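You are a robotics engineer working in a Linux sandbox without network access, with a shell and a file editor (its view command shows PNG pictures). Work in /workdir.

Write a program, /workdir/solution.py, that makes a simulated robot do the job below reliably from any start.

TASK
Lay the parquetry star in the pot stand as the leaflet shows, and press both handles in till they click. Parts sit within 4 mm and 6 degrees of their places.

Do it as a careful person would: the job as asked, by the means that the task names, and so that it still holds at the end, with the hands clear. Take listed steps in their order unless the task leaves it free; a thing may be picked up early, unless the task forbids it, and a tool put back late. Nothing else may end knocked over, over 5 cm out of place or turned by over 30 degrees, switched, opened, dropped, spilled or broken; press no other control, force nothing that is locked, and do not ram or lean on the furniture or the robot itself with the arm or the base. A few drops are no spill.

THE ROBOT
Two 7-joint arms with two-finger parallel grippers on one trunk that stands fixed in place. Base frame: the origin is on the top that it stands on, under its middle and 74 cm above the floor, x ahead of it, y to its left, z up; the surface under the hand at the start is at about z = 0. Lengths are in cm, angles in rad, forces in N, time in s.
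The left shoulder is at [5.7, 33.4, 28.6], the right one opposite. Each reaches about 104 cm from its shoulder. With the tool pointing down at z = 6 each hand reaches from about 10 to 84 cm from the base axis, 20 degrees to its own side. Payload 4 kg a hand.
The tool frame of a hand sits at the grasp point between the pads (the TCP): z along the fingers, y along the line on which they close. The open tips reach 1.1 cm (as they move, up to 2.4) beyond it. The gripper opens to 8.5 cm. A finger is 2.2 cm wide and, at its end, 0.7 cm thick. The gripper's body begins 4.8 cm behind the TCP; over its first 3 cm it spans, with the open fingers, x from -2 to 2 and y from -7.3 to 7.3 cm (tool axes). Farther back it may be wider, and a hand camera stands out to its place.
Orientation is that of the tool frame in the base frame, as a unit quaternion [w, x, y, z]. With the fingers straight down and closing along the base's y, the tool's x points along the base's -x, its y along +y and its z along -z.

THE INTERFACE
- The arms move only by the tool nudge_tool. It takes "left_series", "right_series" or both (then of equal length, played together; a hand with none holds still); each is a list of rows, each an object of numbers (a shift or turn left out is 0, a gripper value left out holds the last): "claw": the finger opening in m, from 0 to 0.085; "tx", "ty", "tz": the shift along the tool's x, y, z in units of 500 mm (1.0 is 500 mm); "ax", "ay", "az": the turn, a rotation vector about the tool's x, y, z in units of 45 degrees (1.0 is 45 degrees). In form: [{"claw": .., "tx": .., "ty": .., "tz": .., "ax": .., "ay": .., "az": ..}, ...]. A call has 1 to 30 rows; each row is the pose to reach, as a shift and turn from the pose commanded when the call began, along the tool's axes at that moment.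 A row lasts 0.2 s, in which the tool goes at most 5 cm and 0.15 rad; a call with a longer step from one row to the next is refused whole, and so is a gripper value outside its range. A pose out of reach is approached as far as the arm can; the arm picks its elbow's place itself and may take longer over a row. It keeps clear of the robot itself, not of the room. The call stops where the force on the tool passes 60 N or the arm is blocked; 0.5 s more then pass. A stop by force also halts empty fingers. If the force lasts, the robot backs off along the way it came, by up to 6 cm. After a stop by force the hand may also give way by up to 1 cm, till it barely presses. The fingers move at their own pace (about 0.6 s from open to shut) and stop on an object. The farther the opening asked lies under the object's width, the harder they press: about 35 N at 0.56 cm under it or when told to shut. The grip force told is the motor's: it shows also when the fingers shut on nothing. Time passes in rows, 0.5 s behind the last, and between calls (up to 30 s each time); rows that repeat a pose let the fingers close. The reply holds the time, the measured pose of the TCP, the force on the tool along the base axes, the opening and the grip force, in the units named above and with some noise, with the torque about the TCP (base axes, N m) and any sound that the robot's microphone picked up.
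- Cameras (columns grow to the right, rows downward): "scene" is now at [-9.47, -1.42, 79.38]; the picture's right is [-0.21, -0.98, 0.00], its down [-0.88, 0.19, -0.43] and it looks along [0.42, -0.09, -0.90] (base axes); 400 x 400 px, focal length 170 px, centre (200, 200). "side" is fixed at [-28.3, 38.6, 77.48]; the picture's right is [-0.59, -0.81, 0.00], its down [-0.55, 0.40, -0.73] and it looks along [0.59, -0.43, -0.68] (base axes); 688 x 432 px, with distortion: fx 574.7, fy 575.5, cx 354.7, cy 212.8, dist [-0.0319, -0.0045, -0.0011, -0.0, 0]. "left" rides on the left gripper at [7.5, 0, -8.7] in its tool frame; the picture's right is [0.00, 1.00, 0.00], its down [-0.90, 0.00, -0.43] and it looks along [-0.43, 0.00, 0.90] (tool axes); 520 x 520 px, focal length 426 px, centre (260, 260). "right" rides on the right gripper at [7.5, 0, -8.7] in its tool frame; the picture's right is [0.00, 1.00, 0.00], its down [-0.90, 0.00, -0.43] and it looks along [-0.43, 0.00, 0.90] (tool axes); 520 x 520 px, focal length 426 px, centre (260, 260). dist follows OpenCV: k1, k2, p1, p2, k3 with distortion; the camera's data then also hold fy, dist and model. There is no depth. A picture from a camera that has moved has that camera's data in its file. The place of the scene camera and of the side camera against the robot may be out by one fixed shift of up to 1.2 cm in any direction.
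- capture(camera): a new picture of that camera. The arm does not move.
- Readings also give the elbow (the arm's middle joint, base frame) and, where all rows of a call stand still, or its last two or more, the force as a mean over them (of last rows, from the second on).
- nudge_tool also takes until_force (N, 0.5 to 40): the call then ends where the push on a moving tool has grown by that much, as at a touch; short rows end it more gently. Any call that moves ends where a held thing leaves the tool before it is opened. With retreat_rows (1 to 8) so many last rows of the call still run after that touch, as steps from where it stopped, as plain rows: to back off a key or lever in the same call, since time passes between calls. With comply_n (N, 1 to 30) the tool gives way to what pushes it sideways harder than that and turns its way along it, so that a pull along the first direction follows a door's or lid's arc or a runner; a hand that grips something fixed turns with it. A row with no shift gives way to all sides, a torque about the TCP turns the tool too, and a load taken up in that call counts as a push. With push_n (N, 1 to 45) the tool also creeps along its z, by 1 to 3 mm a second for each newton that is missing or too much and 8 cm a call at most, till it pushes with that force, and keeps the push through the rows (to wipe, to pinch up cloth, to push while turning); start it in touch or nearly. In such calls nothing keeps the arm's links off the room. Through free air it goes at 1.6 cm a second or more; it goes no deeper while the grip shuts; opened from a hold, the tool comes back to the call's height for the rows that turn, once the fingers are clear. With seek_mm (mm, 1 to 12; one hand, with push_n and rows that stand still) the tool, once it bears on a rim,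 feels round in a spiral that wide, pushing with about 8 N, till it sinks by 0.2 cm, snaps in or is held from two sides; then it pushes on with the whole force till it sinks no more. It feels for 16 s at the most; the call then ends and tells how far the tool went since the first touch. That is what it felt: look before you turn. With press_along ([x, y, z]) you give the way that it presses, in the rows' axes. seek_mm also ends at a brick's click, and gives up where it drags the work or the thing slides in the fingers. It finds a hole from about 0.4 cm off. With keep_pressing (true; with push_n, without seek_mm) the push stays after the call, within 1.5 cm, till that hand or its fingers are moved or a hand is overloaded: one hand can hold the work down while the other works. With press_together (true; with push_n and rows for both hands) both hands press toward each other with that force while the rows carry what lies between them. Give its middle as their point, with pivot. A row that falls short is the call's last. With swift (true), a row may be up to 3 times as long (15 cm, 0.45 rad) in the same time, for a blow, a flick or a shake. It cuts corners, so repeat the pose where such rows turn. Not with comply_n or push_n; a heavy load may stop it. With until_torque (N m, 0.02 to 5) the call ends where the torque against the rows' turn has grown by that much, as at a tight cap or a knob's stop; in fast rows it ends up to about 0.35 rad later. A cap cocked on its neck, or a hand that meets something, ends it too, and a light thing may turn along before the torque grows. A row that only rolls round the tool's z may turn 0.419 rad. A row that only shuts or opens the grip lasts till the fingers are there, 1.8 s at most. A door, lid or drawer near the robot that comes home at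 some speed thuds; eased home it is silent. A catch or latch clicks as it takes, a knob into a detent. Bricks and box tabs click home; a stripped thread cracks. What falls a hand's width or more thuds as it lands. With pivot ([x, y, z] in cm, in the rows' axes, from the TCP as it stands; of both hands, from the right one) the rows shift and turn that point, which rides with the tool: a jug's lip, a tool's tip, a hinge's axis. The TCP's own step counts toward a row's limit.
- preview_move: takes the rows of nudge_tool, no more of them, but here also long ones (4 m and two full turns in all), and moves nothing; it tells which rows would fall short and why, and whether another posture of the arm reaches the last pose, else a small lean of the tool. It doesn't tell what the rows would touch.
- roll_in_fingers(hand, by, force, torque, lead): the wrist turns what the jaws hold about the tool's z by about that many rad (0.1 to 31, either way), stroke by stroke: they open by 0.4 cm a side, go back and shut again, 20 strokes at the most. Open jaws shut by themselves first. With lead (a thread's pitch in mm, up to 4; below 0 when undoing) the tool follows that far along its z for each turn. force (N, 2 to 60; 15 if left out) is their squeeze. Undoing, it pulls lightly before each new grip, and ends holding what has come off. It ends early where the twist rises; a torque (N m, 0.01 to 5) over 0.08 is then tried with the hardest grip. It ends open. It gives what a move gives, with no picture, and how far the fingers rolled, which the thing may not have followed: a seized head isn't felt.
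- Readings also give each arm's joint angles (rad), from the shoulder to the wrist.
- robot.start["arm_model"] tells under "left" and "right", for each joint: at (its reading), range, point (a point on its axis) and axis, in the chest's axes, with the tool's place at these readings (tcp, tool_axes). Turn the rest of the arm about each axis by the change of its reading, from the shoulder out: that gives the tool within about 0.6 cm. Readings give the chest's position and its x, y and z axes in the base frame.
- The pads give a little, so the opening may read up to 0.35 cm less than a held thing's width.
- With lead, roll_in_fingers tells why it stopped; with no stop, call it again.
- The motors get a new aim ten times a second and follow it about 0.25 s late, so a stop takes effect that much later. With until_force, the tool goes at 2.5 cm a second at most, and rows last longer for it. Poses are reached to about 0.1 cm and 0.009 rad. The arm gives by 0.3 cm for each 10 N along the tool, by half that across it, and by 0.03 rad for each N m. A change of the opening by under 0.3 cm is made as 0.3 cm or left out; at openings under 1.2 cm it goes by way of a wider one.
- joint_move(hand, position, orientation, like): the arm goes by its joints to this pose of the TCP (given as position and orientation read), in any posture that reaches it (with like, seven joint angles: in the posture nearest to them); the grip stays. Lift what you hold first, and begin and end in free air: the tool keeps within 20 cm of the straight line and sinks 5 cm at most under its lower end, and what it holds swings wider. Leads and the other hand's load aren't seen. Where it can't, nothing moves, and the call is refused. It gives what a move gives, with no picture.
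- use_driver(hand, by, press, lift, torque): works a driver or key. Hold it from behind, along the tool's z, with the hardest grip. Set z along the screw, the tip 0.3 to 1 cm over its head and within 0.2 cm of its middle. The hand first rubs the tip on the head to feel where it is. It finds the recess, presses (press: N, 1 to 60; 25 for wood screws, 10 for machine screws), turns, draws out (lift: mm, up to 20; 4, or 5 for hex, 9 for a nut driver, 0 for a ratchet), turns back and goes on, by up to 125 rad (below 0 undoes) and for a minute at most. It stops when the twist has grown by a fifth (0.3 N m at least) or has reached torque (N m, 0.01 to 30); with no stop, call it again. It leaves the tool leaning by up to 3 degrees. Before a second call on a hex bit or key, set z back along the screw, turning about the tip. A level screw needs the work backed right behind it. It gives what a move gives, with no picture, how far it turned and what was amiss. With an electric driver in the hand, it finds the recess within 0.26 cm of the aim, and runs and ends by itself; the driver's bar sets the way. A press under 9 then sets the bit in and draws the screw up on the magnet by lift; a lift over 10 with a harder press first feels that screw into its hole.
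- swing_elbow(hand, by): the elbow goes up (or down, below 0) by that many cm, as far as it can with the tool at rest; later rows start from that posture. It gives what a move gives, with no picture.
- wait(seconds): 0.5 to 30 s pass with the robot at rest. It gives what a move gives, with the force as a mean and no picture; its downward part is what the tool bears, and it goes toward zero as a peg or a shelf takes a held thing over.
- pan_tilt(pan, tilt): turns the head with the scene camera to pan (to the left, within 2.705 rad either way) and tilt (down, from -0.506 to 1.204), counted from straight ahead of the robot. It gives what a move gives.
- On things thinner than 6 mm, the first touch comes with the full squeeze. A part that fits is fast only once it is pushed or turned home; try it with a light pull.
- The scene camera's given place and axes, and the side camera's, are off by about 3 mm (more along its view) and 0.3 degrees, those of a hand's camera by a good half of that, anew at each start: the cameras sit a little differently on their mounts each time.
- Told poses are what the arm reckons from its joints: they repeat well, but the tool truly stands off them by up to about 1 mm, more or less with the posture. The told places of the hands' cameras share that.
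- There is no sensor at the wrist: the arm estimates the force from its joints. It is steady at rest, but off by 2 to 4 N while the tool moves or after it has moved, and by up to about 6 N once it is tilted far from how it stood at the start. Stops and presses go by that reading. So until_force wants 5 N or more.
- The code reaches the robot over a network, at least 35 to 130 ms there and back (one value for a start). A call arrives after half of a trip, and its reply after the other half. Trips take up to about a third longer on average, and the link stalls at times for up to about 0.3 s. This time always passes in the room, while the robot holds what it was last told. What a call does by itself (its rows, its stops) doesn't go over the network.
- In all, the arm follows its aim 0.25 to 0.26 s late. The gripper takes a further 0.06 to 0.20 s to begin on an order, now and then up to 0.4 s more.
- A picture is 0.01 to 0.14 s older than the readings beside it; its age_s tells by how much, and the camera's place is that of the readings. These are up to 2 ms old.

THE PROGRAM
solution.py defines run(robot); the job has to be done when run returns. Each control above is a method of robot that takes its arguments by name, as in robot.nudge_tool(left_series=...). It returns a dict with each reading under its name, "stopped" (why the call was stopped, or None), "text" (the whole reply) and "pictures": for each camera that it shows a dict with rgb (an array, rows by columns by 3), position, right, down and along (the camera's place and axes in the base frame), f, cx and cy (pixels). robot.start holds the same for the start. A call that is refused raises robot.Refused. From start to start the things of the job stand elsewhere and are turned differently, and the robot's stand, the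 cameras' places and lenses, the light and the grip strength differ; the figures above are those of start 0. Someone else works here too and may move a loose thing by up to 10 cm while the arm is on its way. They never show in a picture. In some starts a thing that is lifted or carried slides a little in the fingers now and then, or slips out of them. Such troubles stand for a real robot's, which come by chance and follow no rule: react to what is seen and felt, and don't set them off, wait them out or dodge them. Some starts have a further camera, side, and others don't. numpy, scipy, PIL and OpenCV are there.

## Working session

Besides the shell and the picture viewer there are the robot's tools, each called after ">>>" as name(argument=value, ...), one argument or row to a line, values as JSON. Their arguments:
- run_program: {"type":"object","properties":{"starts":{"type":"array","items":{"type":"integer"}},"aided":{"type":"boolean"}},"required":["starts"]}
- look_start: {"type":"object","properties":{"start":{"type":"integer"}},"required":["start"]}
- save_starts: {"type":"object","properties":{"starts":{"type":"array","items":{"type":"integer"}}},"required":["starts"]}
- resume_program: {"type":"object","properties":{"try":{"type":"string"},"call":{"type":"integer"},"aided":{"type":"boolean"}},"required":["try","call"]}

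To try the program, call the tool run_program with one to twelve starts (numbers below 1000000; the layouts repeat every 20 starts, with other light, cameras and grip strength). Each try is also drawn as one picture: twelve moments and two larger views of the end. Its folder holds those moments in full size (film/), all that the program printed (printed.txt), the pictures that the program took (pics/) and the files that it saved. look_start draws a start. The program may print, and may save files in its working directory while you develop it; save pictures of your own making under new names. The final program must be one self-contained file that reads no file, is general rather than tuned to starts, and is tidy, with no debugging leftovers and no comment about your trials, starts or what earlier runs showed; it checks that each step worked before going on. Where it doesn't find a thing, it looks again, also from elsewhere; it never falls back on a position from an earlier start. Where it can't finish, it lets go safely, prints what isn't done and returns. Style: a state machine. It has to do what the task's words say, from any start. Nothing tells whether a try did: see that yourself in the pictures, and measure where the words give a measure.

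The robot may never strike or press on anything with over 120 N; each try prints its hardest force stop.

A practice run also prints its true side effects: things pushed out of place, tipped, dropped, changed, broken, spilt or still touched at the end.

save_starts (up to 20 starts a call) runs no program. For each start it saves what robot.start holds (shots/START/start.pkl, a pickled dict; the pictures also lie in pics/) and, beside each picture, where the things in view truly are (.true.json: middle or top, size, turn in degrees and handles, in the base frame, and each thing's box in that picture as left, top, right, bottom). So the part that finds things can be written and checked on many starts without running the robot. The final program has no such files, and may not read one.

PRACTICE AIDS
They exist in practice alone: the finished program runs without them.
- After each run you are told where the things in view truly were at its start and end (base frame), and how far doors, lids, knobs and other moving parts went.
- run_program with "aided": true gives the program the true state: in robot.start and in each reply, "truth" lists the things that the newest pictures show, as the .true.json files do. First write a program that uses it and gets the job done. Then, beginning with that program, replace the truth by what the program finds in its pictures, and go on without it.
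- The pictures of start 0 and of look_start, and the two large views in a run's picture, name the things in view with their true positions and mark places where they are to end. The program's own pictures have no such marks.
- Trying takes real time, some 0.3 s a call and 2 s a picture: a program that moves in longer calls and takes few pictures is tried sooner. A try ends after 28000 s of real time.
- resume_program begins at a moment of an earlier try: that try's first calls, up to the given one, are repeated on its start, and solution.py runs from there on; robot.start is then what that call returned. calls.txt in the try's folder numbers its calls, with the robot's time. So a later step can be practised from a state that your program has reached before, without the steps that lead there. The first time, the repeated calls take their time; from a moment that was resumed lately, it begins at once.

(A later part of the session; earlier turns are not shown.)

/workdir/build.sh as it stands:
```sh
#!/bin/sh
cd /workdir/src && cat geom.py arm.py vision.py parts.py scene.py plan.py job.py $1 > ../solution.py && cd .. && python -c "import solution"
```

>>> run_program(
  starts=[7000,7001,7002,7003,7004,7005,7006,7007,7008,7009],
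)

```text
start 7000: the program ran to its end; ended at 973 s after 685 calls; force stops 0; side effects: none; picture: runs/050_start7000/film.png
truly, at the start (base frame, cm): cream diamond middle [32.0, 19.3, 1.6], turned 24.0 degrees; black diamond middle [26.6, 11.5, 1.6], turned -18.0 degrees; cream diamond middle [23.2, -28.7, 1.6], turned -14.0 degrees; black diamond middle [32.0, -22.1, 1.6], turned 24.0 degrees; cream diamond middle [40.8, 11.5, 1.6], turned -8.0 degrees; black diamond middle [42.0, -31.0, 1.6], turned -164.0 degrees; red diamond middle [43.5, 28.6, 1.6], turned -171.0 degrees; red diamond middle [23.2, 21.4, 1.6], turned -170.0 degrees; red diamond middle [40.8, 18.7, 1.6], turned -8.0 degrees; red diamond middle [23.2, -21.5, 1.6], turned -14.0 degrees; red diamond middle [44.5, -22.9, 1.6], turned -121.0 degrees; red diamond middle [32.0, -29.3, 1.6], turned 24.0 degrees; bar handle middle [32.1, 31.8, 1.2], turned 111.0 degrees; bar handle middle [29.3, -47.8, 0.6], turned -20.0 degrees; parquetry leaflet middle [60.4, -0.9, 13.3], turned -88.0 degrees; pot stand middle [32.0, -5.0, 1.8], turned -90.0 degrees
truly, at the end (base frame, cm): cream diamond middle [28.9, -3.2, 2.6], turned -30.0 degrees; black diamond middle [32.0, -1.4, 2.6], turned -90.0 degrees; cream diamond middle [32.0, -8.5, 2.6], turned -90.0 degrees; black diamond middle [28.9, -6.8, 2.6], turned 30.0 degrees; cream diamond middle [35.1, -3.2, 2.6], turned 30.0 degrees; black diamond middle [35.1, -6.8, 2.6], turned 150.0 degrees; red diamond middle [38.2, -5.0, 2.6], turned 89.0 degrees; red diamond middle [35.1, 0.4, 2.6], turned 152.0 degrees; red diamond middle [28.9, 0.4, 2.6], turned 30.0 degrees; red diamond middle [28.9, -10.5, 2.6], turned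 -30.0 degrees; red diamond middle [35.1, -10.4, 2.6], turned -150.0 degrees; red diamond middle [25.7, -5.0, 2.6], turned 89.0 degrees; bar handle middle [32.0, 4.8, 3.8], turned -90.0 degrees; bar handle middle [32.0, -14.8, 3.8], turned 90.0 degrees
The star is laid and both handles have clicked.

start 7001: the program ran to its end; ended at 1426 s after 978 calls; force stops 0; side effects: none; picture: runs/050_start7001/film.png
truly, at the start (base frame, cm): cream diamond middle [43.7, 35.2, 0.7], turned -73.0 degrees; black diamond middle [23.2, 11.5, 1.6], turned -14.0 degrees; cream diamond middle [23.2, -28.7, 1.6], turned -14.0 degrees; black diamond middle [32.0, -22.1, 1.6], turned 24.0 degrees; cream diamond middle [46.4, 8.6, 1.3], turned -88.0 degrees; black diamond middle [42.4, -31.5, 1.6], turned 94.0 degrees; red diamond middle [32.0, 12.1, 1.6], turned 24.0 degrees; red diamond middle [23.2, 18.7, 1.6], turned -14.0 degrees; red diamond middle [40.8, 18.7, 1.6], turned -8.0 degrees; red diamond middle [18.6, -7.6, 1.6], turned -94.0 degrees; red diamond middle [41.7, -21.6, 1.6], turned 126.0 degrees; red diamond middle [32.0, -29.3, 1.6], turned 24.0 degrees; bar handle middle [43.9, 24.7, 1.5], turned -70.0 degrees; bar handle middle [28.9, -42.1, 1.2], turned -138.0 degrees; pot stand middle [32.0, -5.0, 1.8], turned -90.0 degrees; parquetry leaflet middle [59.8, -7.5, 13.3], turned -91.0 degrees
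truly, at the end (base frame, cm): cream diamond middle [35.2, -3.1, 2.6], turned -150.0 degrees; black diamond middle [32.0, -1.4, 2.6], turned -90.0 degrees; cream diamond middle [32.1, -8.7, 2.6], turned -90.0 degrees; black diamond middle [28.9, -6.8, 2.6], turned 30.0 degrees; cream diamond middle [28.9, -3.2, 2.6], turned 150.0 degrees; black diamond middle [35.3, -6.9, 2.6], turned 150.0 degrees; red diamond middle [35.1, 0.5, 2.6], turned -30.0 degrees; red diamond middle [28.8, 0.5, 2.6], turned 30.0 degrees; red diamond middle [38.4, -5.0, 2.6], turned 90.0 degrees; red diamond middle [25.6, -5.0, 2.6], turned -90.0 degrees; red diamond middle [35.2, -10.5, 2.6], turned -150.0 degrees; red diamond middle [28.9, -10.5, 2.6], turned -30.0 degrees; bar handle middle [32.0, 4.8, 3.8], turned -90.0 degrees; bar handle middle [32.0, -14.8, 3.8], turned 90.0 degrees
The star is laid and both handles have clicked.

start 7002: the program ran to its end; ended at 999 s after 707 calls; force stops 0; side effects: none; picture: runs/050_start7002/film.png
truly, at the start (base frame, cm): cream diamond middle [27.0, 19.3, 1.6], turned 24.0 degrees; black diamond middle [16.0, 12.1, 1.6], turned 109.0 degrees; cream diamond middle [18.2, -28.7, 1.6], turned -14.0 degrees; black diamond middle [27.0, -22.1, 1.6], turned 24.0 degrees; cream diamond middle [39.2, 17.0, 1.6], turned 10.0 degrees; black diamond middle [35.8, -28.7, 1.6], turned -8.0 degrees; red diamond middle [46.1, 25.0, 0.7], turned -165.0 degrees; red diamond middle [16.1, 21.4, 1.6], turned -93.0 degrees; red diamond middle [31.7, 32.7, 1.1], turned 112.0 degrees; red diamond middle [18.2, -21.5, 1.6], turned -14.0 degrees; red diamond middle [35.8, -21.5, 1.6], turned -8.0 degrees; red diamond middle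 [27.0, -29.3, 1.6], turned 24.0 degrees; bar handle middle [34.6, 25.4, 1.5], turned 82.0 degrees; bar handle middle [26.8, -41.2, 1.3], turned -65.0 degrees; parquetry leaflet middle [55.2, -9.1, 13.3], turned -87.0 degrees; pot stand middle [27.0, -5.0, 1.8], turned -90.0 degrees
truly, at the end (base frame, cm): cream diamond middle [23.9, -3.2, 2.6], turned -30.0 degrees; black diamond middle [27.0, -1.3, 2.6], turned 90.0 degrees; cream diamond middle [27.0, -8.6, 2.6], turned -90.0 degrees; black diamond middle [30.1, -6.8, 2.6], turned -30.0 degrees; cream diamond middle [30.1, -3.2, 2.6], turned 30.0 degrees; black diamond middle [23.9, -6.8, 2.6], turned -150.0 degrees; red diamond middle [30.1, 0.5, 2.6], turned 150.0 degrees; red diamond middle [33.3, -5.1, 2.6], turned -90.0 degrees; red diamond middle [23.8, 0.4, 2.6], turned 30.0 degrees; red diamond middle [20.8, -5.0, 2.6], turned -90.0 degrees; red diamond middle [30.1, -10.4, 2.6], turned 30.0 degrees; red diamond middle [23.9, -10.4, 2.6], turned -30.0 degrees; bar handle middle [27.0, 4.8, 3.8], turned -90.0 degrees; bar handle middle [27.0, -14.8, 3.8], turned 90.0 degrees
The star is laid and both handles have clicked.

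start 7003: the program ran to its end; ended at 844 s after 633 calls; force stops 0; side effects: none; picture: runs/050_start7003/film.png
truly, at the start (base frame, cm): cream diamond middle [32.0, 19.3, 1.6], turned 24.0 degrees; black diamond middle [23.2, 11.5, 1.6], turned -14.0 degrees; cream diamond middle [23.2, -28.7, 1.6], turned -14.0 degrees; black diamond middle [32.0, -22.1, 1.6], turned 24.0 degrees; cream diamond middle [40.8, 11.5, 1.6], turned -8.0 degrees; black diamond middle [40.8, -28.7, 1.6], turned -8.0 degrees; red diamond middle [32.0, 12.1, 1.6], turned 24.0 degrees; red diamond middle [23.2, 18.7, 1.6], turned -14.0 degrees; red diamond middle [40.8, 18.7, 1.6], turned -8.0 degrees; red diamond middle [23.2, -21.5, 1.6], turned -14.0 degrees; red diamond middle [41.5, -21.0, 1.6], turned -153.0 degrees; red diamond middle [32.0, -29.3, 1.6], turned 24.0 degrees; bar handle middle [40.9, 29.2, 1.5], turned -129.0 degrees; bar handle middle [30.6, -45.2, 0.6], turned 169.0 degrees; parquetry leaflet middle [59.4, -12.7, 13.3], turned -90.0 degrees; pot stand middle [32.0, -5.0, 1.8], turned -90.0 degrees
truly, at the end (base frame, cm): cream diamond middle [28.9, -3.2, 2.6], turned -30.0 degrees; black diamond middle [32.0, -1.4, 2.6], turned -90.0 degrees; cream diamond middle [32.0, -8.7, 2.6], turned -90.0 degrees; black diamond middle [35.1, -6.8, 2.6], turned -30.0 degrees; cream diamond middle [35.1, -3.2, 2.6], turned 30.0 degrees; black diamond middle [28.9, -6.8, 2.6], turned 30.0 degrees; red diamond middle [28.9, 0.4, 2.6], turned 30.0 degrees; red diamond middle [25.8, -5.1, 2.6], turned 90.0 degrees; red diamond middle [35.2, 0.4, 2.6], turned -31.0 degrees; red diamond middle [28.9, -10.5, 2.6], turned -30.0 degrees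; red diamond middle [35.2, -10.4, 2.6], turned -150.0 degrees; red diamond middle [38.2, -5.0, 2.6], turned 90.0 degrees; bar handle middle [32.0, 4.8, 3.8], turned -90.0 degrees; bar handle middle [32.0, -14.8, 3.8], turned 90.0 degrees
The star is laid and both handles have clicked.

start 7004: the program ran to its end; ended at 931 s after 709 calls; force stops 0; side effects: none; picture: runs/050_start7004/film.png
truly, at the start (base frame, cm): cream diamond middle [32.0, 14.3, 1.6], turned 24.0 degrees; black diamond middle [23.2, 6.5, 1.6], turned -14.0 degrees; cream diamond middle [23.2, -33.7, 1.6], turned -14.0 degrees; black diamond middle [32.0, -27.1, 1.6], turned 24.0 degrees; cream diamond middle [40.8, 6.5, 1.6], turned -8.0 degrees; black diamond middle [45.8, -34.6, 1.5], turned 79.0 degrees; red diamond middle [32.0, 7.1, 1.6], turned 24.0 degrees; red diamond middle [23.2, 13.7, 1.6], turned -14.0 degrees; red diamond middle [43.3, 15.6, 1.6], turned 139.0 degrees; red diamond middle [23.2, -26.5, 1.6], turned -14.0 degrees; red diamond middle [40.8, -26.5, 1.6], turned -8.0 degrees; red diamond middle [32.4, -36.4, 1.6], turned 12.0 degrees; bar handle middle [33.5, 29.5, 0.6], turned 160.0 degrees; bar handle middle [32.0, -47.5, 1.1], turned -61.0 degrees; pot stand middle [32.0, -10.0, 1.8], turned -90.0 degrees; parquetry leaflet middle [61.7, -8.7, 13.3], turned -88.0 degrees
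truly, at the end (base frame, cm): cream diamond middle [28.9, -8.1, 2.6], turned -30.0 degrees; black diamond middle [32.0, -6.4, 2.6], turned -90.0 degrees; cream diamond middle [32.0, -13.6, 2.6], turned -90.0 degrees; black diamond middle [28.9, -11.8, 2.6], turned 30.0 degrees; cream diamond middle [35.1, -8.2, 2.6], turned 30.0 degrees; black diamond middle [35.1, -11.7, 2.6], turned -30.0 degrees; red diamond middle [35.1, -4.6, 2.6], turned -30.0 degrees; red diamond middle [28.8, -4.5, 2.6], turned 30.0 degrees; red diamond middle [38.3, -10.0, 2.6], turned 90.0 degrees; red diamond middle [28.9, -15.5, 2.6], turned -31.0 degrees; red diamond middle [35.1, -15.4, 2.6], turned 30.0 degrees; red diamond middle [25.7, -10.1, 2.6], turned 90.0 degrees; bar handle middle [32.0, -0.2, 3.8], turned -90.0 degrees; bar handle middle [32.0, -19.8, 3.8], turned 90.0 degrees
The star is laid and both handles have clicked.

start 7005: the program ran to its end; ended at 1115 s after 812 calls; force stops 0; side effects: none; picture: runs/050_start7005/film.png
truly, at the start (base frame, cm): cream diamond middle [33.1, 25.3, 1.6], turned 74.0 degrees; black diamond middle [23.2, 16.5, 1.6], turned -14.0 degrees; cream diamond middle [23.2, -23.7, 1.6], turned -14.0 degrees; black diamond middle [32.0, -17.1, 1.6], turned 24.0 degrees; cream diamond middle [37.9, 15.2, 1.6], turned -9.0 degrees; black diamond middle [42.2, -26.8, 1.6], turned -55.0 degrees; red diamond middle [33.4, 39.3, 0.7], turned 164.0 degrees; red diamond middle [23.5, 25.6, 1.6], turned -100.0 degrees; red diamond middle [40.5, 26.7, 1.6], turned 113.0 degrees; red diamond middle [23.2, -16.5, 1.6], turned -14.0 degrees; red diamond middle [42.8, -16.3, 1.6], turned 20.0 degrees; red diamond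 middle [32.0, -24.3, 1.6], turned 24.0 degrees; bar handle middle [50.5, 25.2, 0.6], turned 70.0 degrees; bar handle middle [38.5, -36.4, 1.2], turned -65.0 degrees; pot stand middle [32.0, 0.0, 1.8], turned -90.0 degrees; parquetry project board middle [32.0, 0.0, 1.2], turned -90.0 degrees
truly, at the end (base frame, cm): cream diamond middle [28.9, 1.9, 2.6], turned -30.0 degrees; black diamond middle [32.0, 3.7, 2.6], turned 90.0 degrees; cream diamond middle [32.1, -3.6, 2.6], turned -90.0 degrees; black diamond middle [28.9, -1.7, 2.6], turned 30.0 degrees; cream diamond middle [35.0, 1.8, 2.6], turned 30.0 degrees; black diamond middle [35.2, -1.9, 2.6], turned -30.0 degrees; red diamond middle [38.3, 0.1, 2.6], turned 90.0 degrees; red diamond middle [28.8, 5.5, 2.6], turned -151.0 degrees; red diamond middle [35.1, 5.5, 2.6], turned 150.0 degrees; red diamond middle [25.7, 0.1, 2.6], turned -89.0 degrees; red diamond middle [35.2, -5.5, 2.6], turned 30.0 degrees; red diamond middle [28.9, -5.4, 2.6], turned -30.0 degrees; bar handle middle [32.0, 9.8, 3.8], turned -90.0 degrees; bar handle middle [32.0, -9.8, 3.8], turned -90.0 degrees
The star is laid and both handles have clicked.

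start 7006: the program ran to its end; ended at 1073 s after 693 calls; force stops 0; side effects: none; picture: runs/050_start7006/film.png
truly, at the start (base frame, cm): cream diamond middle [31.4, 27.6, 0.7], turned -83.0 degrees; black diamond middle [18.2, 1.5, 1.6], turned -14.0 degrees; cream diamond middle [18.2, -38.7, 1.6], turned -14.0 degrees; black diamond middle [27.0, -32.1, 1.6], turned 24.0 degrees; cream diamond middle [38.3, 2.0, 1.6], turned 127.0 degrees; black diamond middle [35.8, -38.7, 1.6], turned -8.0 degrees; red diamond middle [27.0, 2.1, 1.6], turned 24.0 degrees; red diamond middle [18.2, 8.7, 1.6], turned -14.0 degrees; red diamond middle [38.3, 18.2, 1.6], turned 174.0 degrees; red diamond middle [18.2, -31.5, 1.6], turned -14.0 degrees; red diamond middle [35.8, -31.5, 1.6], turned -8.0 degrees; red diamond middle [27.0, -39.3, 1.6], turned 24.0 degrees; bar handle middle [45.0, 11.3, 0.6], turned -106.0 degrees; bar handle middle [29.7, -52.7, 0.9], turned -56.0 degrees; parquetry leaflet middle [54.5, -15.0, 13.3], turned -90.0 degrees; pot stand middle [27.0, -15.0, 1.8], turned -90.0 degrees
truly, at the end (base frame, cm): cream diamond middle [23.8, -13.2, 2.6], turned 150.0 degrees; black diamond middle [26.9, -11.4, 2.6], turned -89.0 degrees; cream diamond middle [26.9, -18.6, 2.6], turned -90.0 degrees; black diamond middle [23.8, -16.8, 2.6], turned 30.0 degrees; cream diamond middle [30.0, -13.3, 2.6], turned 30.0 degrees; black diamond middle [30.0, -16.9, 2.6], turned -30.0 degrees; red diamond middle [20.7, -15.1, 2.6], turned 90.0 degrees; red diamond middle [23.8, -9.6, 2.6], turned 30.0 degrees; red diamond middle [23.8, -20.4, 2.6], turned 150.0 degrees; red diamond middle [33.2, -15.0, 2.6], turned -90.0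 degrees; red diamond middle [30.2, -20.5, 2.6], turned 30.0 degrees; red diamond middle [30.1, -9.7, 2.6], turned -30.0 degrees; bar handle middle [27.0, -24.8, 3.8], turned 90.0 degrees; bar handle middle [27.0, -5.2, 3.8], turned 90.0 degrees
The star is laid and both handles have clicked.

start 7007: the program ran to its end; ended at 958 s after 686 calls; force stops 0; side effects: none; picture: runs/050_start7007/film.png
truly, at the start (base frame, cm): cream diamond middle [31.7, 30.5, 0.7], turned -9.0 degrees; black diamond middle [23.2, 6.5, 1.6], turned -14.0 degrees; cream diamond middle [23.2, -33.7, 1.6], turned -14.0 degrees; black diamond middle [32.0, -27.1, 1.6], turned 24.0 degrees; cream diamond middle [46.1, 2.5, 1.3], turned 86.0 degrees; black diamond middle [40.8, -33.7, 1.6], turned -8.0 degrees; red diamond middle [33.7, 11.7, 1.6], turned -46.0 degrees; red diamond middle [23.2, 13.7, 1.6], turned -14.0 degrees; red diamond middle [42.7, 15.1, 1.6], turned -130.0 degrees; red diamond middle [23.2, -26.5, 1.6], turned -14.0 degrees; red diamond middle [43.5, -26.1, 1.6], turned 74.0 degrees; red diamond middle [32.0, -34.3, 1.6], turned 24.0 degrees; bar handle middle [40.5, 25.1, 1.2], turned 40.0 degrees; bar handle middle [39.3, -44.5, 1.7], turned -88.0 degrees; parquetry leaflet middle [61.6, -5.4, 13.3], turned -89.0 degrees; pot stand middle [32.0, -10.0, 1.8], turned -90.0 degrees
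truly, at the end (base frame, cm): cream diamond middle [28.9, -8.2, 2.6], turned -30.0 degrees; black diamond middle [32.1, -6.3, 2.6], turned -90.0 degrees; cream diamond middle [32.0, -13.7, 2.6], turned -90.0 degrees; black diamond middle [28.9, -11.8, 2.6], turned 30.0 degrees; cream diamond middle [35.1, -8.2, 2.6], turned 30.0 degrees; black diamond middle [35.0, -11.8, 2.6], turned -30.0 degrees; red diamond middle [35.2, -4.5, 2.6], turned -30.0 degrees; red diamond middle [25.8, -10.1, 2.6], turned 90.0 degrees; red diamond middle [28.9, -4.6, 2.6], turned -150.0 degrees; red diamond middle [28.9, -15.5, 2.6], turned -30.0 degrees; red diamond middle [35.2, -15.4, 2.6], turned 30.0 degrees; red diamond middle [38.2, -10.1, 2.6], turned 90.0 degrees; bar handle middle [32.0, -0.2, 3.8], turned 90.0 degrees; bar handle middle [32.0, -19.8, 3.8], turned 90.0 degrees
The star is laid and both handles have clicked.

start 7008: the program ran to its end; ended at 807 s after 587 calls; force stops 0; side effects: none; picture: runs/050_start7008/film.png
truly, at the start (base frame, cm): cream diamond middle [41.8, 18.7, 1.6], turned 171.0 degrees; black diamond middle [23.2, 11.5, 1.6], turned -14.0 degrees; cream diamond middle [23.2, -28.7, 1.6], turned -14.0 degrees; black diamond middle [32.0, -22.1, 1.6], turned 24.0 degrees; cream diamond middle [40.8, 11.5, 1.6], turned -8.0 degrees; black diamond middle [41.9, -31.5, 1.6], turned -92.0 degrees; red diamond middle [32.0, 12.1, 1.6], turned 24.0 degrees; red diamond middle [23.2, 18.7, 1.6], turned -14.0 degrees; red diamond middle [38.1, 38.5, 0.7], turned -67.0 degrees; red diamond middle [20.8, -21.6, 1.6], turned 165.0 degrees; red diamond middle [40.8, -21.5, 1.6], turned -8.0 degrees; red diamond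 middle [32.0, -29.3, 1.6], turned 24.0 degrees; bar handle middle [46.4, 26.1, 1.2], turned -19.0 degrees; bar handle middle [34.1, -41.3, 1.0], turned -91.0 degrees; parquetry leaflet middle [59.3, -12.0, 13.3], turned -96.0 degrees; pot stand middle [32.0, -5.0, 1.8], turned -90.0 degrees
truly, at the end (base frame, cm): cream diamond middle [28.9, -3.2, 2.6], turned 150.0 degrees; black diamond middle [32.0, -1.4, 2.6], turned -90.0 degrees; cream diamond middle [32.1, -8.6, 2.6], turned -90.0 degrees; black diamond middle [28.9, -6.9, 2.6], turned 30.0 degrees; cream diamond middle [35.1, -3.1, 2.6], turned 30.0 degrees; black diamond middle [35.2, -6.8, 2.6], turned -30.0 degrees; red diamond middle [35.1, 0.5, 2.6], turned -30.0 degrees; red diamond middle [28.9, 0.4, 2.6], turned 30.0 degrees; red diamond middle [38.3, -4.9, 2.6], turned -90.0 degrees; red diamond middle [25.7, -5.0, 2.6], turned 90.0 degrees; red diamond middle [35.2, -10.4, 2.6], turned 30.0 degrees; red diamond middle [28.8, -10.5, 2.6], turned -30.0 degrees; bar handle middle [32.0, 4.8, 3.8], turned -90.0 degrees; bar handle middle [32.0, -14.8, 3.8], turned 90.0 degrees
The star is laid and both handles have clicked.

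start 7009: the program ran to its end; ended at 1050 s after 718 calls; force stops 0; side effects: none; picture: runs/050_start7009/film.png
truly, at the start (base frame, cm): cream diamond middle [40.8, 31.7, 1.6], turned 121.0 degrees; black diamond middle [24.7, 22.4, 1.6], turned 165.0 degrees; cream diamond middle [23.2, -18.7, 1.6], turned -14.0 degrees; black diamond middle [32.0, -12.1, 1.6], turned 24.0 degrees; cream diamond middle [44.3, 20.1, 1.6], turned -7.0 degrees; black diamond middle [40.8, -18.7, 1.6], turned -8.0 degrees; red diamond middle [35.5, 21.8, 1.6], turned -135.0 degrees; red diamond middle [18.9, 28.9, 1.6], turned 179.0 degrees; red diamond middle [41.9, 41.5, 1.3], turned 86.0 degrees; red diamond middle [23.2, -11.5, 1.6], turned -14.0 degrees; red diamond middle [40.8, -11.5, 1.6], turned -8.0 degrees; red diamond middle [32.0, -19.3, 1.6], turned 24.0 degrees; bar handle middle [32.1, 41.0, 1.1], turned 63.0 degrees; bar handle middle [28.3, -29.7, 1.6], turned -90.0 degrees; pot stand middle [32.0, 5.0, 1.8], turned -90.0 degrees; parquetry project board middle [32.0, 5.0, 1.2], turned -90.0 degrees
truly, at the end (base frame, cm): cream diamond middle [28.8, 6.8, 2.6], turned 150.0 degrees; black diamond middle [31.9, 8.6, 2.6], turned -90.0 degrees; cream diamond middle [32.0, 1.3, 2.6], turned -90.0 degrees; black diamond middle [28.9, 3.2, 2.6], turned 30.0 degrees; cream diamond middle [35.0, 6.9, 2.6], turned 30.0 degrees; black diamond middle [35.0, 3.2, 2.6], turned -30.0 degrees; red diamond middle [35.1, 10.5, 2.6], turned 150.0 degrees; red diamond middle [38.3, 5.0, 2.6], turned 89.0 degrees; red diamond middle [28.8, 10.5, 2.6], turned 30.0 degrees; red diamond middle [25.7, 4.9, 2.6], turned 90.0 degrees; red diamond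 middle [35.1, -0.5, 2.6], turned 30.0 degrees; red diamond middle [28.8, -0.4, 2.6], turned -30.0 degrees; bar handle middle [32.0, 14.8, 3.8], turned -90.0 degrees; bar handle middle [32.0, -4.8, 3.8], turned 90.0 degrees
The star is laid and both handles have clicked.
```

>>> run_program(
  starts=[7010,7011,7012,7013,7014,7015,7016,7017,7018,7019],
)

```text
start 7010: the program ran to its end; ended at 1118 s after 830 calls; force stops 1, the hardest at 60 N; side effects: none; picture: runs/051_start7010/film.png
truly, at the start (base frame, cm): cream diamond middle [32.0, 14.3, 1.6], turned 24.0 degrees; black diamond middle [23.2, 6.5, 1.6], turned -14.0 degrees; cream diamond middle [23.2, -33.7, 1.6], turned -14.0 degrees; black diamond middle [32.0, -27.1, 1.6], turned 24.0 degrees; cream diamond middle [40.8, 6.5, 1.6], turned -8.0 degrees; black diamond middle [40.8, -33.7, 1.6], turned -8.0 degrees; red diamond middle [32.0, 7.1, 1.6], turned 24.0 degrees; red diamond middle [18.0, 13.7, 1.4], turned -173.0 degrees; red diamond middle [40.8, 13.7, 1.6], turned -8.0 degrees; red diamond middle [23.2, -26.5, 1.6], turned -14.0 degrees; red diamond middle [40.8, -26.5, 1.6], turned -8.0 degrees; red diamond middle [32.0, -34.3, 1.6], turned 24.0 degrees; bar handle middle [36.7, 26.6, 1.1], turned 106.0 degrees; bar handle middle [33.9, -45.2, 1.3], turned -84.0 degrees; parquetry leaflet middle [61.2, -3.8, 13.3], turned -89.0 degrees; pot stand middle [32.0, -10.0, 1.8], turned -90.0 degrees
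truly, at the end (base frame, cm): cream diamond middle [28.9, -8.2, 2.6], turned -30.0 degrees; black diamond middle [32.0, -6.4, 2.6], turned -90.0 degrees; cream diamond middle [31.9, -13.6, 2.6], turned -90.0 degrees; black diamond middle [35.1, -11.9, 2.6], turned 150.0 degrees; cream diamond middle [35.1, -8.2, 2.6], turned 30.0 degrees; black diamond middle [28.8, -11.8, 2.6], turned 30.0 degrees; red diamond middle [35.1, -4.6, 2.6], turned -30.0 degrees; red diamond middle [25.8, -9.9, 2.6], turned -90.0 degrees; red diamond middle [28.9, -4.6, 2.6], turned 30.0 degrees; red diamond middle [28.8, -15.4, 2.6], turned -30.0 degrees; red diamond middle [35.0, -15.5, 2.6], turned 30.0 degrees; red diamond middle [38.4, -10.0, 2.6], turned 90.0 degrees; bar handle middle [32.0, -0.2, 3.8], turned 90.0 degrees; bar handle middle [32.0, -19.8, 3.8], turned 90.0 degrees
The star is laid and both handles have clicked.

start 7011: the program ran to its end; ended at 1270 s after 909 calls; force stops 0; side effects: none; picture: runs/051_start7011/film.png
truly, at the start (base frame, cm): cream diamond middle [32.0, 19.3, 1.6], turned 24.0 degrees; black diamond middle [23.2, 11.5, 1.6], turned -14.0 degrees; cream diamond middle [23.2, -28.7, 1.6], turned -14.0 degrees; black diamond middle [32.0, -22.1, 1.6], turned 24.0 degrees; cream diamond middle [41.6, 12.5, 1.6], turned 99.0 degrees; black diamond middle [40.8, -28.7, 1.6], turned -8.0 degrees; red diamond middle [32.0, 12.1, 1.6], turned 24.0 degrees; red diamond middle [18.9, 20.0, 1.6], turned 40.0 degrees; red diamond middle [44.3, 23.7, 1.6], turned -51.0 degrees; red diamond middle [23.2, -21.5, 1.6], turned -14.0 degrees; red diamond middle [40.8, -21.5, 1.6], turned -8.0 degrees; red diamond middle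 [32.0, -29.3, 1.6], turned 24.0 degrees; bar handle middle [35.0, 30.5, 1.3], turned 79.0 degrees; bar handle middle [39.3, -35.9, 1.5], turned -171.0 degrees; parquetry leaflet middle [59.7, -4.8, 13.3], turned -96.0 degrees; pot stand middle [32.0, -5.0, 1.8], turned -90.0 degrees
truly, at the end (base frame, cm): cream diamond middle [35.1, -3.2, 2.6], turned 30.0 degrees; black diamond middle [32.1, -1.3, 2.6], turned -90.0 degrees; cream diamond middle [32.0, -8.8, 2.6], turned -90.0 degrees; black diamond middle [29.0, -6.8, 2.6], turned 30.0 degrees; cream diamond middle [29.0, -3.1, 2.6], turned -30.0 degrees; black diamond middle [35.0, -6.9, 2.6], turned -30.0 degrees; red diamond middle [28.8, 0.4, 2.6], turned 30.0 degrees; red diamond middle [25.8, -5.1, 2.6], turned 89.0 degrees; red diamond middle [35.2, 0.5, 2.6], turned -30.0 degrees; red diamond middle [38.2, -5.2, 2.6], turned -90.0 degrees; red diamond middle [35.2, -10.5, 2.6], turned 30.0 degrees; red diamond middle [28.8, -10.5, 2.6], turned -30.0 degrees; bar handle middle [32.0, 4.8, 3.8], turned -90.0 degrees; bar handle middle [32.0, -14.8, 3.8], turned 90.0 degrees
The star is laid and both handles have clicked.

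start 7012: the program ran to its end; ended at 1003 s after 710 calls; force stops 0; side effects: none; picture: runs/051_start7012/film.png
truly, at the start (base frame, cm): cream diamond middle [27.0, 19.3, 1.6], turned 24.0 degrees; black diamond middle [18.2, 11.5, 1.6], turned -14.0 degrees; cream diamond middle [18.2, -28.7, 1.6], turned -14.0 degrees; black diamond middle [27.0, -22.1, 1.6], turned 24.0 degrees; cream diamond middle [39.7, 15.7, 1.6], turned -130.0 degrees; black diamond middle [35.8, -28.7, 1.6], turned -8.0 degrees; red diamond middle [27.0, 12.1, 1.6], turned 24.0 degrees; red diamond middle [18.2, 18.7, 1.6], turned -14.0 degrees; red diamond middle [41.6, 24.5, 1.3], turned 146.0 degrees; red diamond middle [18.2, -21.5, 1.6], turned -14.0 degrees; red diamond middle [35.8, -21.5, 1.6], turned -8.0 degrees; red diamond middle [27.0, -29.3, 1.6], turned 24.0 degrees; bar handle middle [33.9, 26.8, 1.5], turned 4.0 degrees; bar handle middle [36.5, -36.8, 1.5], turned -179.0 degrees; parquetry leaflet middle [55.6, -6.7, 13.3], turned -87.0 degrees; pot stand middle [27.0, -5.0, 1.8], turned -90.0 degrees
truly, at the end (base frame, cm): cream diamond middle [23.9, -3.1, 2.6], turned -30.0 degrees; black diamond middle [27.0, -1.3, 2.6], turned 90.0 degrees; cream diamond middle [27.0, -8.6, 2.6], turned -90.0 degrees; black diamond middle [30.0, -6.8, 2.6], turned -30.0 degrees; cream diamond middle [30.1, -3.1, 2.6], turned -150.0 degrees; black diamond middle [23.9, -6.8, 2.6], turned 30.0 degrees; red diamond middle [30.1, 0.5, 2.6], turned -30.0 degrees; red diamond middle [23.9, 0.5, 2.6], turned 30.0 degrees; red diamond middle [33.3, -5.0, 2.6], turned 90.0 degrees; red diamond middle [20.8, -4.9, 2.6], turned -90.0 degrees;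 red diamond middle [30.2, -10.4, 2.6], turned 30.0 degrees; red diamond middle [23.9, -10.5, 2.6], turned -30.0 degrees; bar handle middle [27.0, 4.8, 3.8], turned 90.0 degrees; bar handle middle [27.0, -14.8, 3.8], turned 90.0 degrees
The star is laid and both handles have clicked.

start 7013: the program ran to its end; ended at 921 s after 712 calls; force stops 0; side effects: none; picture: runs/051_start7013/film.png
truly, at the start (base frame, cm): cream diamond middle [41.8, 19.0, 1.6], turned -17.0 degrees; black diamond middle [23.2, 6.5, 1.6], turned -14.0 degrees; cream diamond middle [23.2, -33.7, 1.6], turned -14.0 degrees; black diamond middle [32.0, -27.1, 1.6], turned 24.0 degrees; cream diamond middle [40.8, 6.5, 1.6], turned -8.0 degrees; black diamond middle [40.8, -33.7, 1.6], turned -8.0 degrees; red diamond middle [32.0, 7.1, 1.6], turned 24.0 degrees; red diamond middle [19.3, 16.2, 1.6], turned 93.0 degrees; red diamond middle [35.2, 28.1, 1.1], turned -92.0 degrees; red diamond middle [23.2, -26.5, 1.6], turned -14.0 degrees; red diamond middle [40.8, -26.5, 1.6], turned -8.0 degrees; red diamond middle [32.0, -34.3, 1.6], turned 24.0 degrees; bar handle middle [33.1, 16.7, 1.5], turned -164.0 degrees; bar handle middle [22.8, -46.3, 1.2], turned -102.0 degrees; parquetry leaflet middle [58.8, -18.0, 13.3], turned -94.0 degrees; pot stand middle [32.0, -10.0, 1.8], turned -90.0 degrees
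truly, at the end (base frame, cm): cream diamond middle [28.9, -8.1, 2.6], turned -30.0 degrees; black diamond middle [32.1, -6.4, 2.6], turned -90.0 degrees; cream diamond middle [32.1, -13.6, 2.6], turned -90.0 degrees; black diamond middle [28.9, -11.8, 2.6], turned 30.0 degrees; cream diamond middle [35.1, -8.2, 2.6], turned 30.0 degrees; black diamond middle [35.1, -11.8, 2.6], turned -30.0 degrees; red diamond middle [35.1, -4.5, 2.6], turned -30.0 degrees; red diamond middle [28.9, -4.5, 2.6], turned 30.0 degrees; red diamond middle [38.3, -9.9, 2.6], turned 90.0 degrees; red diamond middle [25.7, -10.0, 2.6], turned -90.0 degrees; red diamond middle [35.1, -15.5, 2.6], turned 30.0 degrees; red diamond middle [28.9, -15.4, 2.6], turned -30.0 degrees; bar handle middle [32.0, -0.2, 3.8], turned 90.0 degrees; bar handle middle [32.0, -19.8, 3.8], turned 90.0 degrees
The star is laid and both handles have clicked.

start 7014: the program ran to its end; ended at 1121 s after 746 calls; force stops 0; side effects: none; picture: runs/051_start7014/film.png
truly, at the start (base frame, cm): cream diamond middle [35.9, 27.1, 1.2], turned 73.0 degrees; black diamond middle [27.9, 8.0, 1.6], turned 101.0 degrees; cream diamond middle [23.2, -33.7, 1.6], turned -14.0 degrees; black diamond middle [32.0, -27.1, 1.6], turned 24.0 degrees; cream diamond middle [45.1, 6.2, 1.6], turned 90.0 degrees; black diamond middle [45.0, -35.4, 1.6], turned -11.0 degrees; red diamond middle [46.0, 14.4, 1.4], turned -89.0 degrees; red diamond middle [26.1, 16.4, 1.6], turned 13.0 degrees; red diamond middle [38.0, 14.6, 1.6], turned -164.0 degrees; red diamond middle [23.2, -26.5, 1.6], turned -14.0 degrees; red diamond middle [40.8, -26.5, 1.6], turned -8.0 degrees; red diamond middle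 [32.0, -34.3, 1.6], turned 24.0 degrees; bar handle middle [32.0, 21.2, 3.5], turned -90.0 degrees; bar handle middle [23.1, -46.1, 1.0], turned -91.0 degrees; parquetry leaflet middle [60.3, -7.0, 13.3], turned -91.0 degrees; pot stand middle [32.0, -10.0, 1.8], turned -90.0 degrees
truly, at the end (base frame, cm): cream diamond middle [28.9, -8.1, 2.6], turned -30.0 degrees; black diamond middle [32.0, -6.3, 2.6], turned 90.0 degrees; cream diamond middle [32.1, -13.6, 2.6], turned -90.0 degrees; black diamond middle [35.2, -11.7, 2.6], turned 150.0 degrees; cream diamond middle [35.1, -8.1, 2.6], turned 30.0 degrees; black diamond middle [29.0, -11.8, 2.6], turned 30.0 degrees; red diamond middle [38.2, -9.9, 2.6], turned 90.0 degrees; red diamond middle [28.8, -4.5, 2.6], turned 30.0 degrees; red diamond middle [35.2, -4.5, 2.6], turned 150.0 degrees; red diamond middle [28.8, -15.4, 2.6], turned -31.0 degrees; red diamond middle [35.2, -15.4, 2.6], turned 31.0 degrees; red diamond middle [25.8, -10.0, 2.6], turned 89.0 degrees; bar handle middle [32.0, -19.8, 3.8], turned 90.0 degrees; bar handle middle [32.0, -0.2, 3.8], turned 90.0 degrees
The star is laid and both handles have clicked.

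start 7015: the program ran to its end; ended at 959 s after 715 calls; force stops 0; side effects: none; picture: runs/051_start7015/film.png
truly, at the start (base frame, cm): cream diamond middle [32.0, 14.3, 1.6], turned 24.0 degrees; black diamond middle [23.2, 6.5, 1.6], turned -14.0 degrees; cream diamond middle [23.2, -33.7, 1.6], turned -14.0 degrees; black diamond middle [32.0, -27.1, 1.6], turned 24.0 degrees; cream diamond middle [40.8, 6.5, 1.6], turned -8.0 degrees; black diamond middle [43.7, -36.9, 1.6], turned 97.0 degrees; red diamond middle [32.0, 7.1, 1.6], turned 24.0 degrees; red diamond middle [23.2, 13.7, 1.6], turned -14.0 degrees; red diamond middle [43.5, 23.8, 1.6], turned 41.0 degrees; red diamond middle [23.2, -26.5, 1.6], turned -14.0 degrees; red diamond middle [40.8, -26.5, 1.6], turned -8.0 degrees; red diamond middle [32.0, -34.3, 1.6], turned 24.0 degrees; bar handle middle [34.2, 25.2, 1.3], turned 90.0 degrees; bar handle middle [40.0, -45.5, 1.1], turned -122.0 degrees; parquetry leaflet middle [59.9, -9.4, 13.3], turned -85.0 degrees; pot stand middle [32.0, -10.0, 1.8], turned -90.0 degrees
truly, at the end (base frame, cm): cream diamond middle [28.9, -8.1, 2.6], turned -30.0 degrees; black diamond middle [32.0, -6.3, 2.6], turned -90.0 degrees; cream diamond middle [32.1, -13.6, 2.6], turned -90.0 degrees; black diamond middle [35.2, -11.8, 2.6], turned 150.0 degrees; cream diamond middle [35.1, -8.2, 2.6], turned 30.0 degrees; black diamond middle [29.0, -11.9, 2.6], turned -150.0 degrees; red diamond middle [28.9, -4.5, 2.6], turned 30.0 degrees; red diamond middle [35.1, -4.5, 2.6], turned -30.0 degrees; red diamond middle [38.3, -9.9, 2.6], turned 91.0 degrees; red diamond middle [28.9, -15.5, 2.6], turned -30.0 degrees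; red diamond middle [35.2, -15.5, 2.6], turned 30.0 degrees; red diamond middle [25.9, -10.1, 2.6], turned 89.0 degrees; bar handle middle [32.0, -0.2, 3.8], turned -90.0 degrees; bar handle middle [32.0, -19.8, 3.8], turned 90.0 degrees
The star is laid and both handles have clicked.

start 7016: the program ran to its end; ended at 941 s after 680 calls; force stops 0; side effects: none; picture: runs/051_start7016/film.png
truly, at the start (base frame, cm): cream diamond middle [32.0, 24.3, 1.6], turned 24.0 degrees; black diamond middle [23.2, 16.5, 1.6], turned -14.0 degrees; cream diamond middle [23.2, -23.7, 1.6], turned -14.0 degrees; black diamond middle [32.0, -17.1, 1.6], turned 24.0 degrees; cream diamond middle [40.8, 16.5, 1.6], turned -8.0 degrees; black diamond middle [44.6, -25.5, 1.6], turned 157.0 degrees; red diamond middle [32.0, 17.1, 1.6], turned 24.0 degrees; red diamond middle [20.2, 24.8, 1.6], turned -64.0 degrees; red diamond middle [32.6, 38.5, 0.7], turned -17.0 degrees; red diamond middle [17.9, -3.6, 1.4], turned -101.0 degrees; red diamond middle [40.8, -16.5, 1.6], turned -8.0 degrees; red diamond middle [32.0, -24.3, 1.6], turned 24.0 degrees; bar handle middle [40.9, 32.5, 1.5], turned -68.0 degrees; bar handle middle [37.9, -44.1, 0.6], turned -95.0 degrees; parquetry leaflet middle [61.2, -4.9, 13.3], turned -88.0 degrees; pot stand middle [32.0, 0.0, 1.8], turned -90.0 degrees
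truly, at the end (base frame, cm): cream diamond middle [28.9, 1.9, 2.6], turned -30.0 degrees; black diamond middle [32.0, 3.6, 2.6], turned 90.0 degrees; cream diamond middle [32.1, -3.6, 2.6], turned -90.0 degrees; black diamond middle [28.9, -1.7, 2.6], turned 30.0 degrees; cream diamond middle [35.1, 1.8, 2.6], turned 30.0 degrees; black diamond middle [35.2, -1.8, 2.6], turned 150.0 degrees; red diamond middle [28.9, 5.4, 2.6], turned 30.0 degrees; red diamond middle [35.1, 5.4, 2.6], turned -30.0 degrees; red diamond middle [38.3, 0.0, 2.6], turned -90.0 degrees; red diamond middle [25.8, 0.0, 2.6], turned -90.0 degrees; red diamond middle [35.1, -5.5, 2.6], turned 29.0 degrees; red diamond middle [28.8, -5.5, 2.6], turned -31.0 degrees; bar handle middle [32.0, 9.8, 3.8], turned -90.0 degrees; bar handle middle [32.0, -9.8, 3.8], turned 90.0 degrees
The star is laid and both handles have clicked.

start 7017: the program ran to its end; ended at 886 s after 659 calls; force stops 0; side effects: none; picture: runs/051_start7017/film.png
truly, at the start (base frame, cm): cream diamond middle [35.2, 38.2, 0.7], turned -178.0 degrees; black diamond middle [22.7, 25.7, 1.6], turned 32.0 degrees; cream diamond middle [23.2, -23.7, 1.6], turned -14.0 degrees; black diamond middle [32.0, -17.1, 1.6], turned 24.0 degrees; cream diamond middle [40.8, 16.5, 1.6], turned -8.0 degrees; black diamond middle [43.0, -24.0, 1.6], turned -92.0 degrees; red diamond middle [32.0, 17.1, 1.6], turned 24.0 degrees; red diamond middle [17.9, 3.7, 1.4], turned -79.0 degrees; red diamond middle [42.5, 24.7, 1.6], turned 156.0 degrees; red diamond middle [23.2, -16.5, 1.6], turned -14.0 degrees; red diamond middle [40.8, -16.5, 1.6], turned -8.0 degrees; red diamond middle [32.0, -24.3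, 1.6], turned 24.0 degrees; bar handle middle [32.0, 31.2, 3.5], turned -90.0 degrees; bar handle middle [31.5, -36.3, 0.9], turned -89.0 degrees; parquetry leaflet middle [60.6, -0.2, 13.3], turned -89.0 degrees; pot stand middle [32.0, 0.0, 1.8], turned -90.0 degrees
truly, at the end (base frame, cm): cream diamond middle [28.8, 1.8, 2.6], turned 150.0 degrees; black diamond middle [32.0, 3.6, 2.6], turned 90.0 degrees; cream diamond middle [32.0, -3.5, 2.6], turned -90.0 degrees; black diamond middle [35.2, -1.9, 2.6], turned -30.0 degrees; cream diamond middle [35.0, 1.8, 2.6], turned 30.0 degrees; black diamond middle [28.9, -1.8, 2.6], turned -150.0 degrees; red diamond middle [35.1, 5.4, 2.6], turned -31.0 degrees; red diamond middle [25.7, 0.0, 2.6], turned -90.0 degrees; red diamond middle [28.8, 5.4, 2.6], turned -150.0 degrees; red diamond middle [28.9, -5.4, 2.6], turned -31.0 degrees; red diamond middle [35.1, -5.5, 2.6], turned 30.0 degrees; red diamond middle [38.2, 0.2, 2.6], turned 90.0 degrees; bar handle middle [32.0, 9.8, 3.8], turned -90.0 degrees; bar handle middle [32.0, -9.8, 3.8], turned 90.0 degrees
The star is laid and both handles have clicked.

start 7018: the program ran to its end; ended at 860 s after 636 calls; force stops 0; side effects: none; picture: runs/051_start7018/film.png
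truly, at the start (base frame, cm): cream diamond middle [27.1, 27.6, 1.2], turned 97.0 degrees; black diamond middle [15.9, 5.8, 1.6], turned -153.0 degrees; cream diamond middle [18.2, -33.7, 1.6], turned -14.0 degrees; black diamond middle [27.0, -27.1, 1.6], turned 24.0 degrees; cream diamond middle [35.8, 6.5, 1.6], turned -8.0 degrees; black diamond middle [35.8, -33.7, 1.6], turned -8.0 degrees; red diamond middle [27.0, 7.1, 1.6], turned 24.0 degrees; red diamond middle [18.2, 13.7, 1.6], turned -14.0 degrees; red diamond middle [38.7, 21.1, 1.6], turned -63.0 degrees; red diamond middle [18.2, -26.5, 1.6], turned -14.0 degrees; red diamond middle [35.8, -26.5, 1.6], turned -8.0 degrees; red diamond middle [27.0, -34.3, 1.6], turned 24.0 degrees; bar handle middle [32.6, 24.0, 1.5], turned -150.0 degrees; bar handle middle [34.3, -41.7, 1.5], turned 54.0 degrees; parquetry leaflet middle [54.0, -9.3, 13.3], turned -96.0 degrees; pot stand middle [27.0, -10.0, 1.8], turned -90.0 degrees
truly, at the end (base frame, cm): cream diamond middle [24.1, -8.1, 2.6], turned -30.0 degrees; black diamond middle [27.2, -6.4, 2.6], turned 90.0 degrees; cream diamond middle [27.2, -13.6, 2.6], turned -90.0 degrees; black diamond middle [30.3, -11.9, 2.6], turned -30.0 degrees; cream diamond middle [30.3, -8.3, 2.6], turned 30.0 degrees; black diamond middle [24.1, -11.8, 2.6], turned 30.0 degrees; red diamond middle [24.1, -4.5, 2.6], turned 30.0 degrees; red diamond middle [33.4, -10.1, 2.6], turned 90.0 degrees; red diamond middle [30.4, -4.7, 2.6], turned -29.0 degrees; red diamond middle [21.0, -10.1, 2.6], turned -90.0 degrees; red diamond middle [30.3, -15.5, 2.6], turned 30.0 degrees; red diamond middle [24.0, -15.5, 2.6], turned -30.0 degrees; bar handle middle [27.3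, -0.2, 3.8], turned 90.0 degrees; bar handle middle [27.2, -19.8, 3.8], turned -90.0 degrees
The star is laid and both handles have clicked.

start 7019: the program ran to its end; ended at 912 s after 665 calls; force stops 0; side effects: none; picture: runs/051_start7019/film.png
truly, at the start (base frame, cm): cream diamond middle [32.0, 24.3, 1.6], turned 24.0 degrees; black diamond middle [23.2, 16.5, 1.6], turned -14.0 degrees; cream diamond middle [23.2, -23.7, 1.6], turned -14.0 degrees; black diamond middle [32.0, -17.1, 1.6], turned 24.0 degrees; cream diamond middle [40.8, 16.5, 1.6], turned -8.0 degrees; black diamond middle [45.3, -26.4, 1.6], turned 70.0 degrees; red diamond middle [32.0, 17.1, 1.6], turned 24.0 degrees; red diamond middle [23.8, 26.9, 1.6], turned 69.0 degrees; red diamond middle [49.6, 22.7, 0.7], turned 168.0 degrees; red diamond middle [23.2, -16.5, 1.6], turned -14.0 degrees; red diamond middle [40.8, -16.5, 1.6], turned -8.0 degrees; red diamond middle [36.2, -24.6, 1.6], turned -11.0 degrees; bar handle middle [39.3, 37.7, 1.1], turned 145.0 degrees; bar handle middle [47.0, -40.7, 0.6], turned -176.0 degrees; parquetry leaflet middle [61.5, -2.8, 13.3], turned -90.0 degrees; pot stand middle [32.0, 0.0, 1.8], turned -90.0 degrees
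truly, at the end (base frame, cm): cream diamond middle [28.9, 1.9, 2.6], turned -30.0 degrees; black diamond middle [32.0, 3.7, 2.6], turned 90.0 degrees; cream diamond middle [32.0, -3.6, 2.6], turned -90.0 degrees; black diamond middle [35.0, -1.8, 2.6], turned -30.0 degrees; cream diamond middle [35.1, 1.9, 2.6], turned 30.0 degrees; black diamond middle [28.9, -1.8, 2.6], turned 30.0 degrees; red diamond middle [28.8, 5.5, 2.6], turned 30.0 degrees; red diamond middle [35.2, 5.5, 2.6], turned 150.0 degrees; red diamond middle [38.1, 0.0, 2.6], turned 90.0 degrees; red diamond middle [25.7, 0.1, 2.6], turned -92.0 degrees; red diamond middle [35.2, -5.4, 2.6], turned 30.0 degrees; red diamond middle [28.8, -5.4, 2.6], turned -31.0 degrees; bar handle middle [32.0, 9.8, 3.8], turned -90.0 degrees; bar handle middle [32.0, -9.8, 3.8], turned 90.0 degrees
The star is laid and both handles have clicked.
```

```bash
cd /workdir; ls runs/051_start7010 | head; head -5 runs/051_start7010/calls.txt; grep -n -i "stop\|force" runs/051_start7010/calls.txt | head -30; ./build.sh dbg.py
```

```text
calls.txt
film
film.png
pics
printed.txt
solution.py
1 1.2 s nudge_tool
2 2.5 s nudge_tool
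3 4.0 s swing_elbow
4 4.1 s preview_move
5 10.2 s nudge_tool
```

>>> run_program(
  starts=[7010],
)

```text
start 7010: the program ran to its end; ended at 1042 s after 773 calls; force stops 0; side effects: none; picture: runs/052_start7010/film.png
truly, at the start (base frame, cm): cream diamond middle [32.0, 14.3, 1.6], turned 24.0 degrees; black diamond middle [23.2, 6.5, 1.6], turned -14.0 degrees; cream diamond middle [23.2, -33.7, 1.6], turned -14.0 degrees; black diamond middle [32.0, -27.1, 1.6], turned 24.0 degrees; cream diamond middle [40.8, 6.5, 1.6], turned -8.0 degrees; black diamond middle [40.8, -33.7, 1.6], turned -8.0 degrees; red diamond middle [32.0, 7.1, 1.6], turned 24.0 degrees; red diamond middle [18.0, 13.7, 1.4], turned -173.0 degrees; red diamond middle [40.8, 13.7, 1.6], turned -8.0 degrees; red diamond middle [23.2, -26.5, 1.6], turned -14.0 degrees; red diamond middle [40.8, -26.5, 1.6], turned -8.0 degrees; red diamond middle [32.0, -34.3, 1.6], turned 24.0 degrees; bar handle middle [36.7, 26.6, 1.1], turned 106.0 degrees; bar handle middle [33.9, -45.2, 1.3], turned -84.0 degrees; parquetry leaflet middle [61.2, -3.8, 13.3], turned -89.0 degrees; pot stand middle [32.0, -10.0, 1.8], turned -90.0 degrees
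truly, at the end (base frame, cm): cream diamond middle [28.9, -8.2, 2.6], turned -30.0 degrees; black diamond middle [31.9, -6.3, 2.6], turned -90.0 degrees; cream diamond middle [31.9, -13.7, 2.6], turned -90.0 degrees; black diamond middle [28.9, -11.8, 2.6], turned 30.0 degrees; cream diamond middle [35.0, -8.2, 2.6], turned 30.0 degrees; black diamond middle [35.0, -11.9, 2.6], turned -30.0 degrees; red diamond middle [28.8, -4.5, 2.6], turned 30.0 degrees; red diamond middle [25.8, -10.1, 2.6], turned 90.0 degrees; red diamond middle [35.1, -4.6, 2.6], turned -29.0 degrees; red diamond middle [28.8, -15.5, 2.6], turned -30.0 degrees; red diamond middle [35.2, -15.5, 2.6], turned 30.0 degrees; red diamond middle [38.2, -10.0, 2.6], turned -90.0 degrees; bar handle middle [32.0, -0.2, 3.8], turned 90.0 degrees; bar handle middle [32.0, -19.8, 3.8], turned 90.0 degrees
The star is laid and both handles have clicked.
1042s sim 1082s real {'retract': 1, 'survey': 1, 'approach': 17, 'pick': 17, 'lay': 12, 'feel': 15, 'slide': 3, 'lost': 2, 'search': 2, 'inspect': 4, 'put_aside': 1, 'insert': 2, 'press': 2}
```

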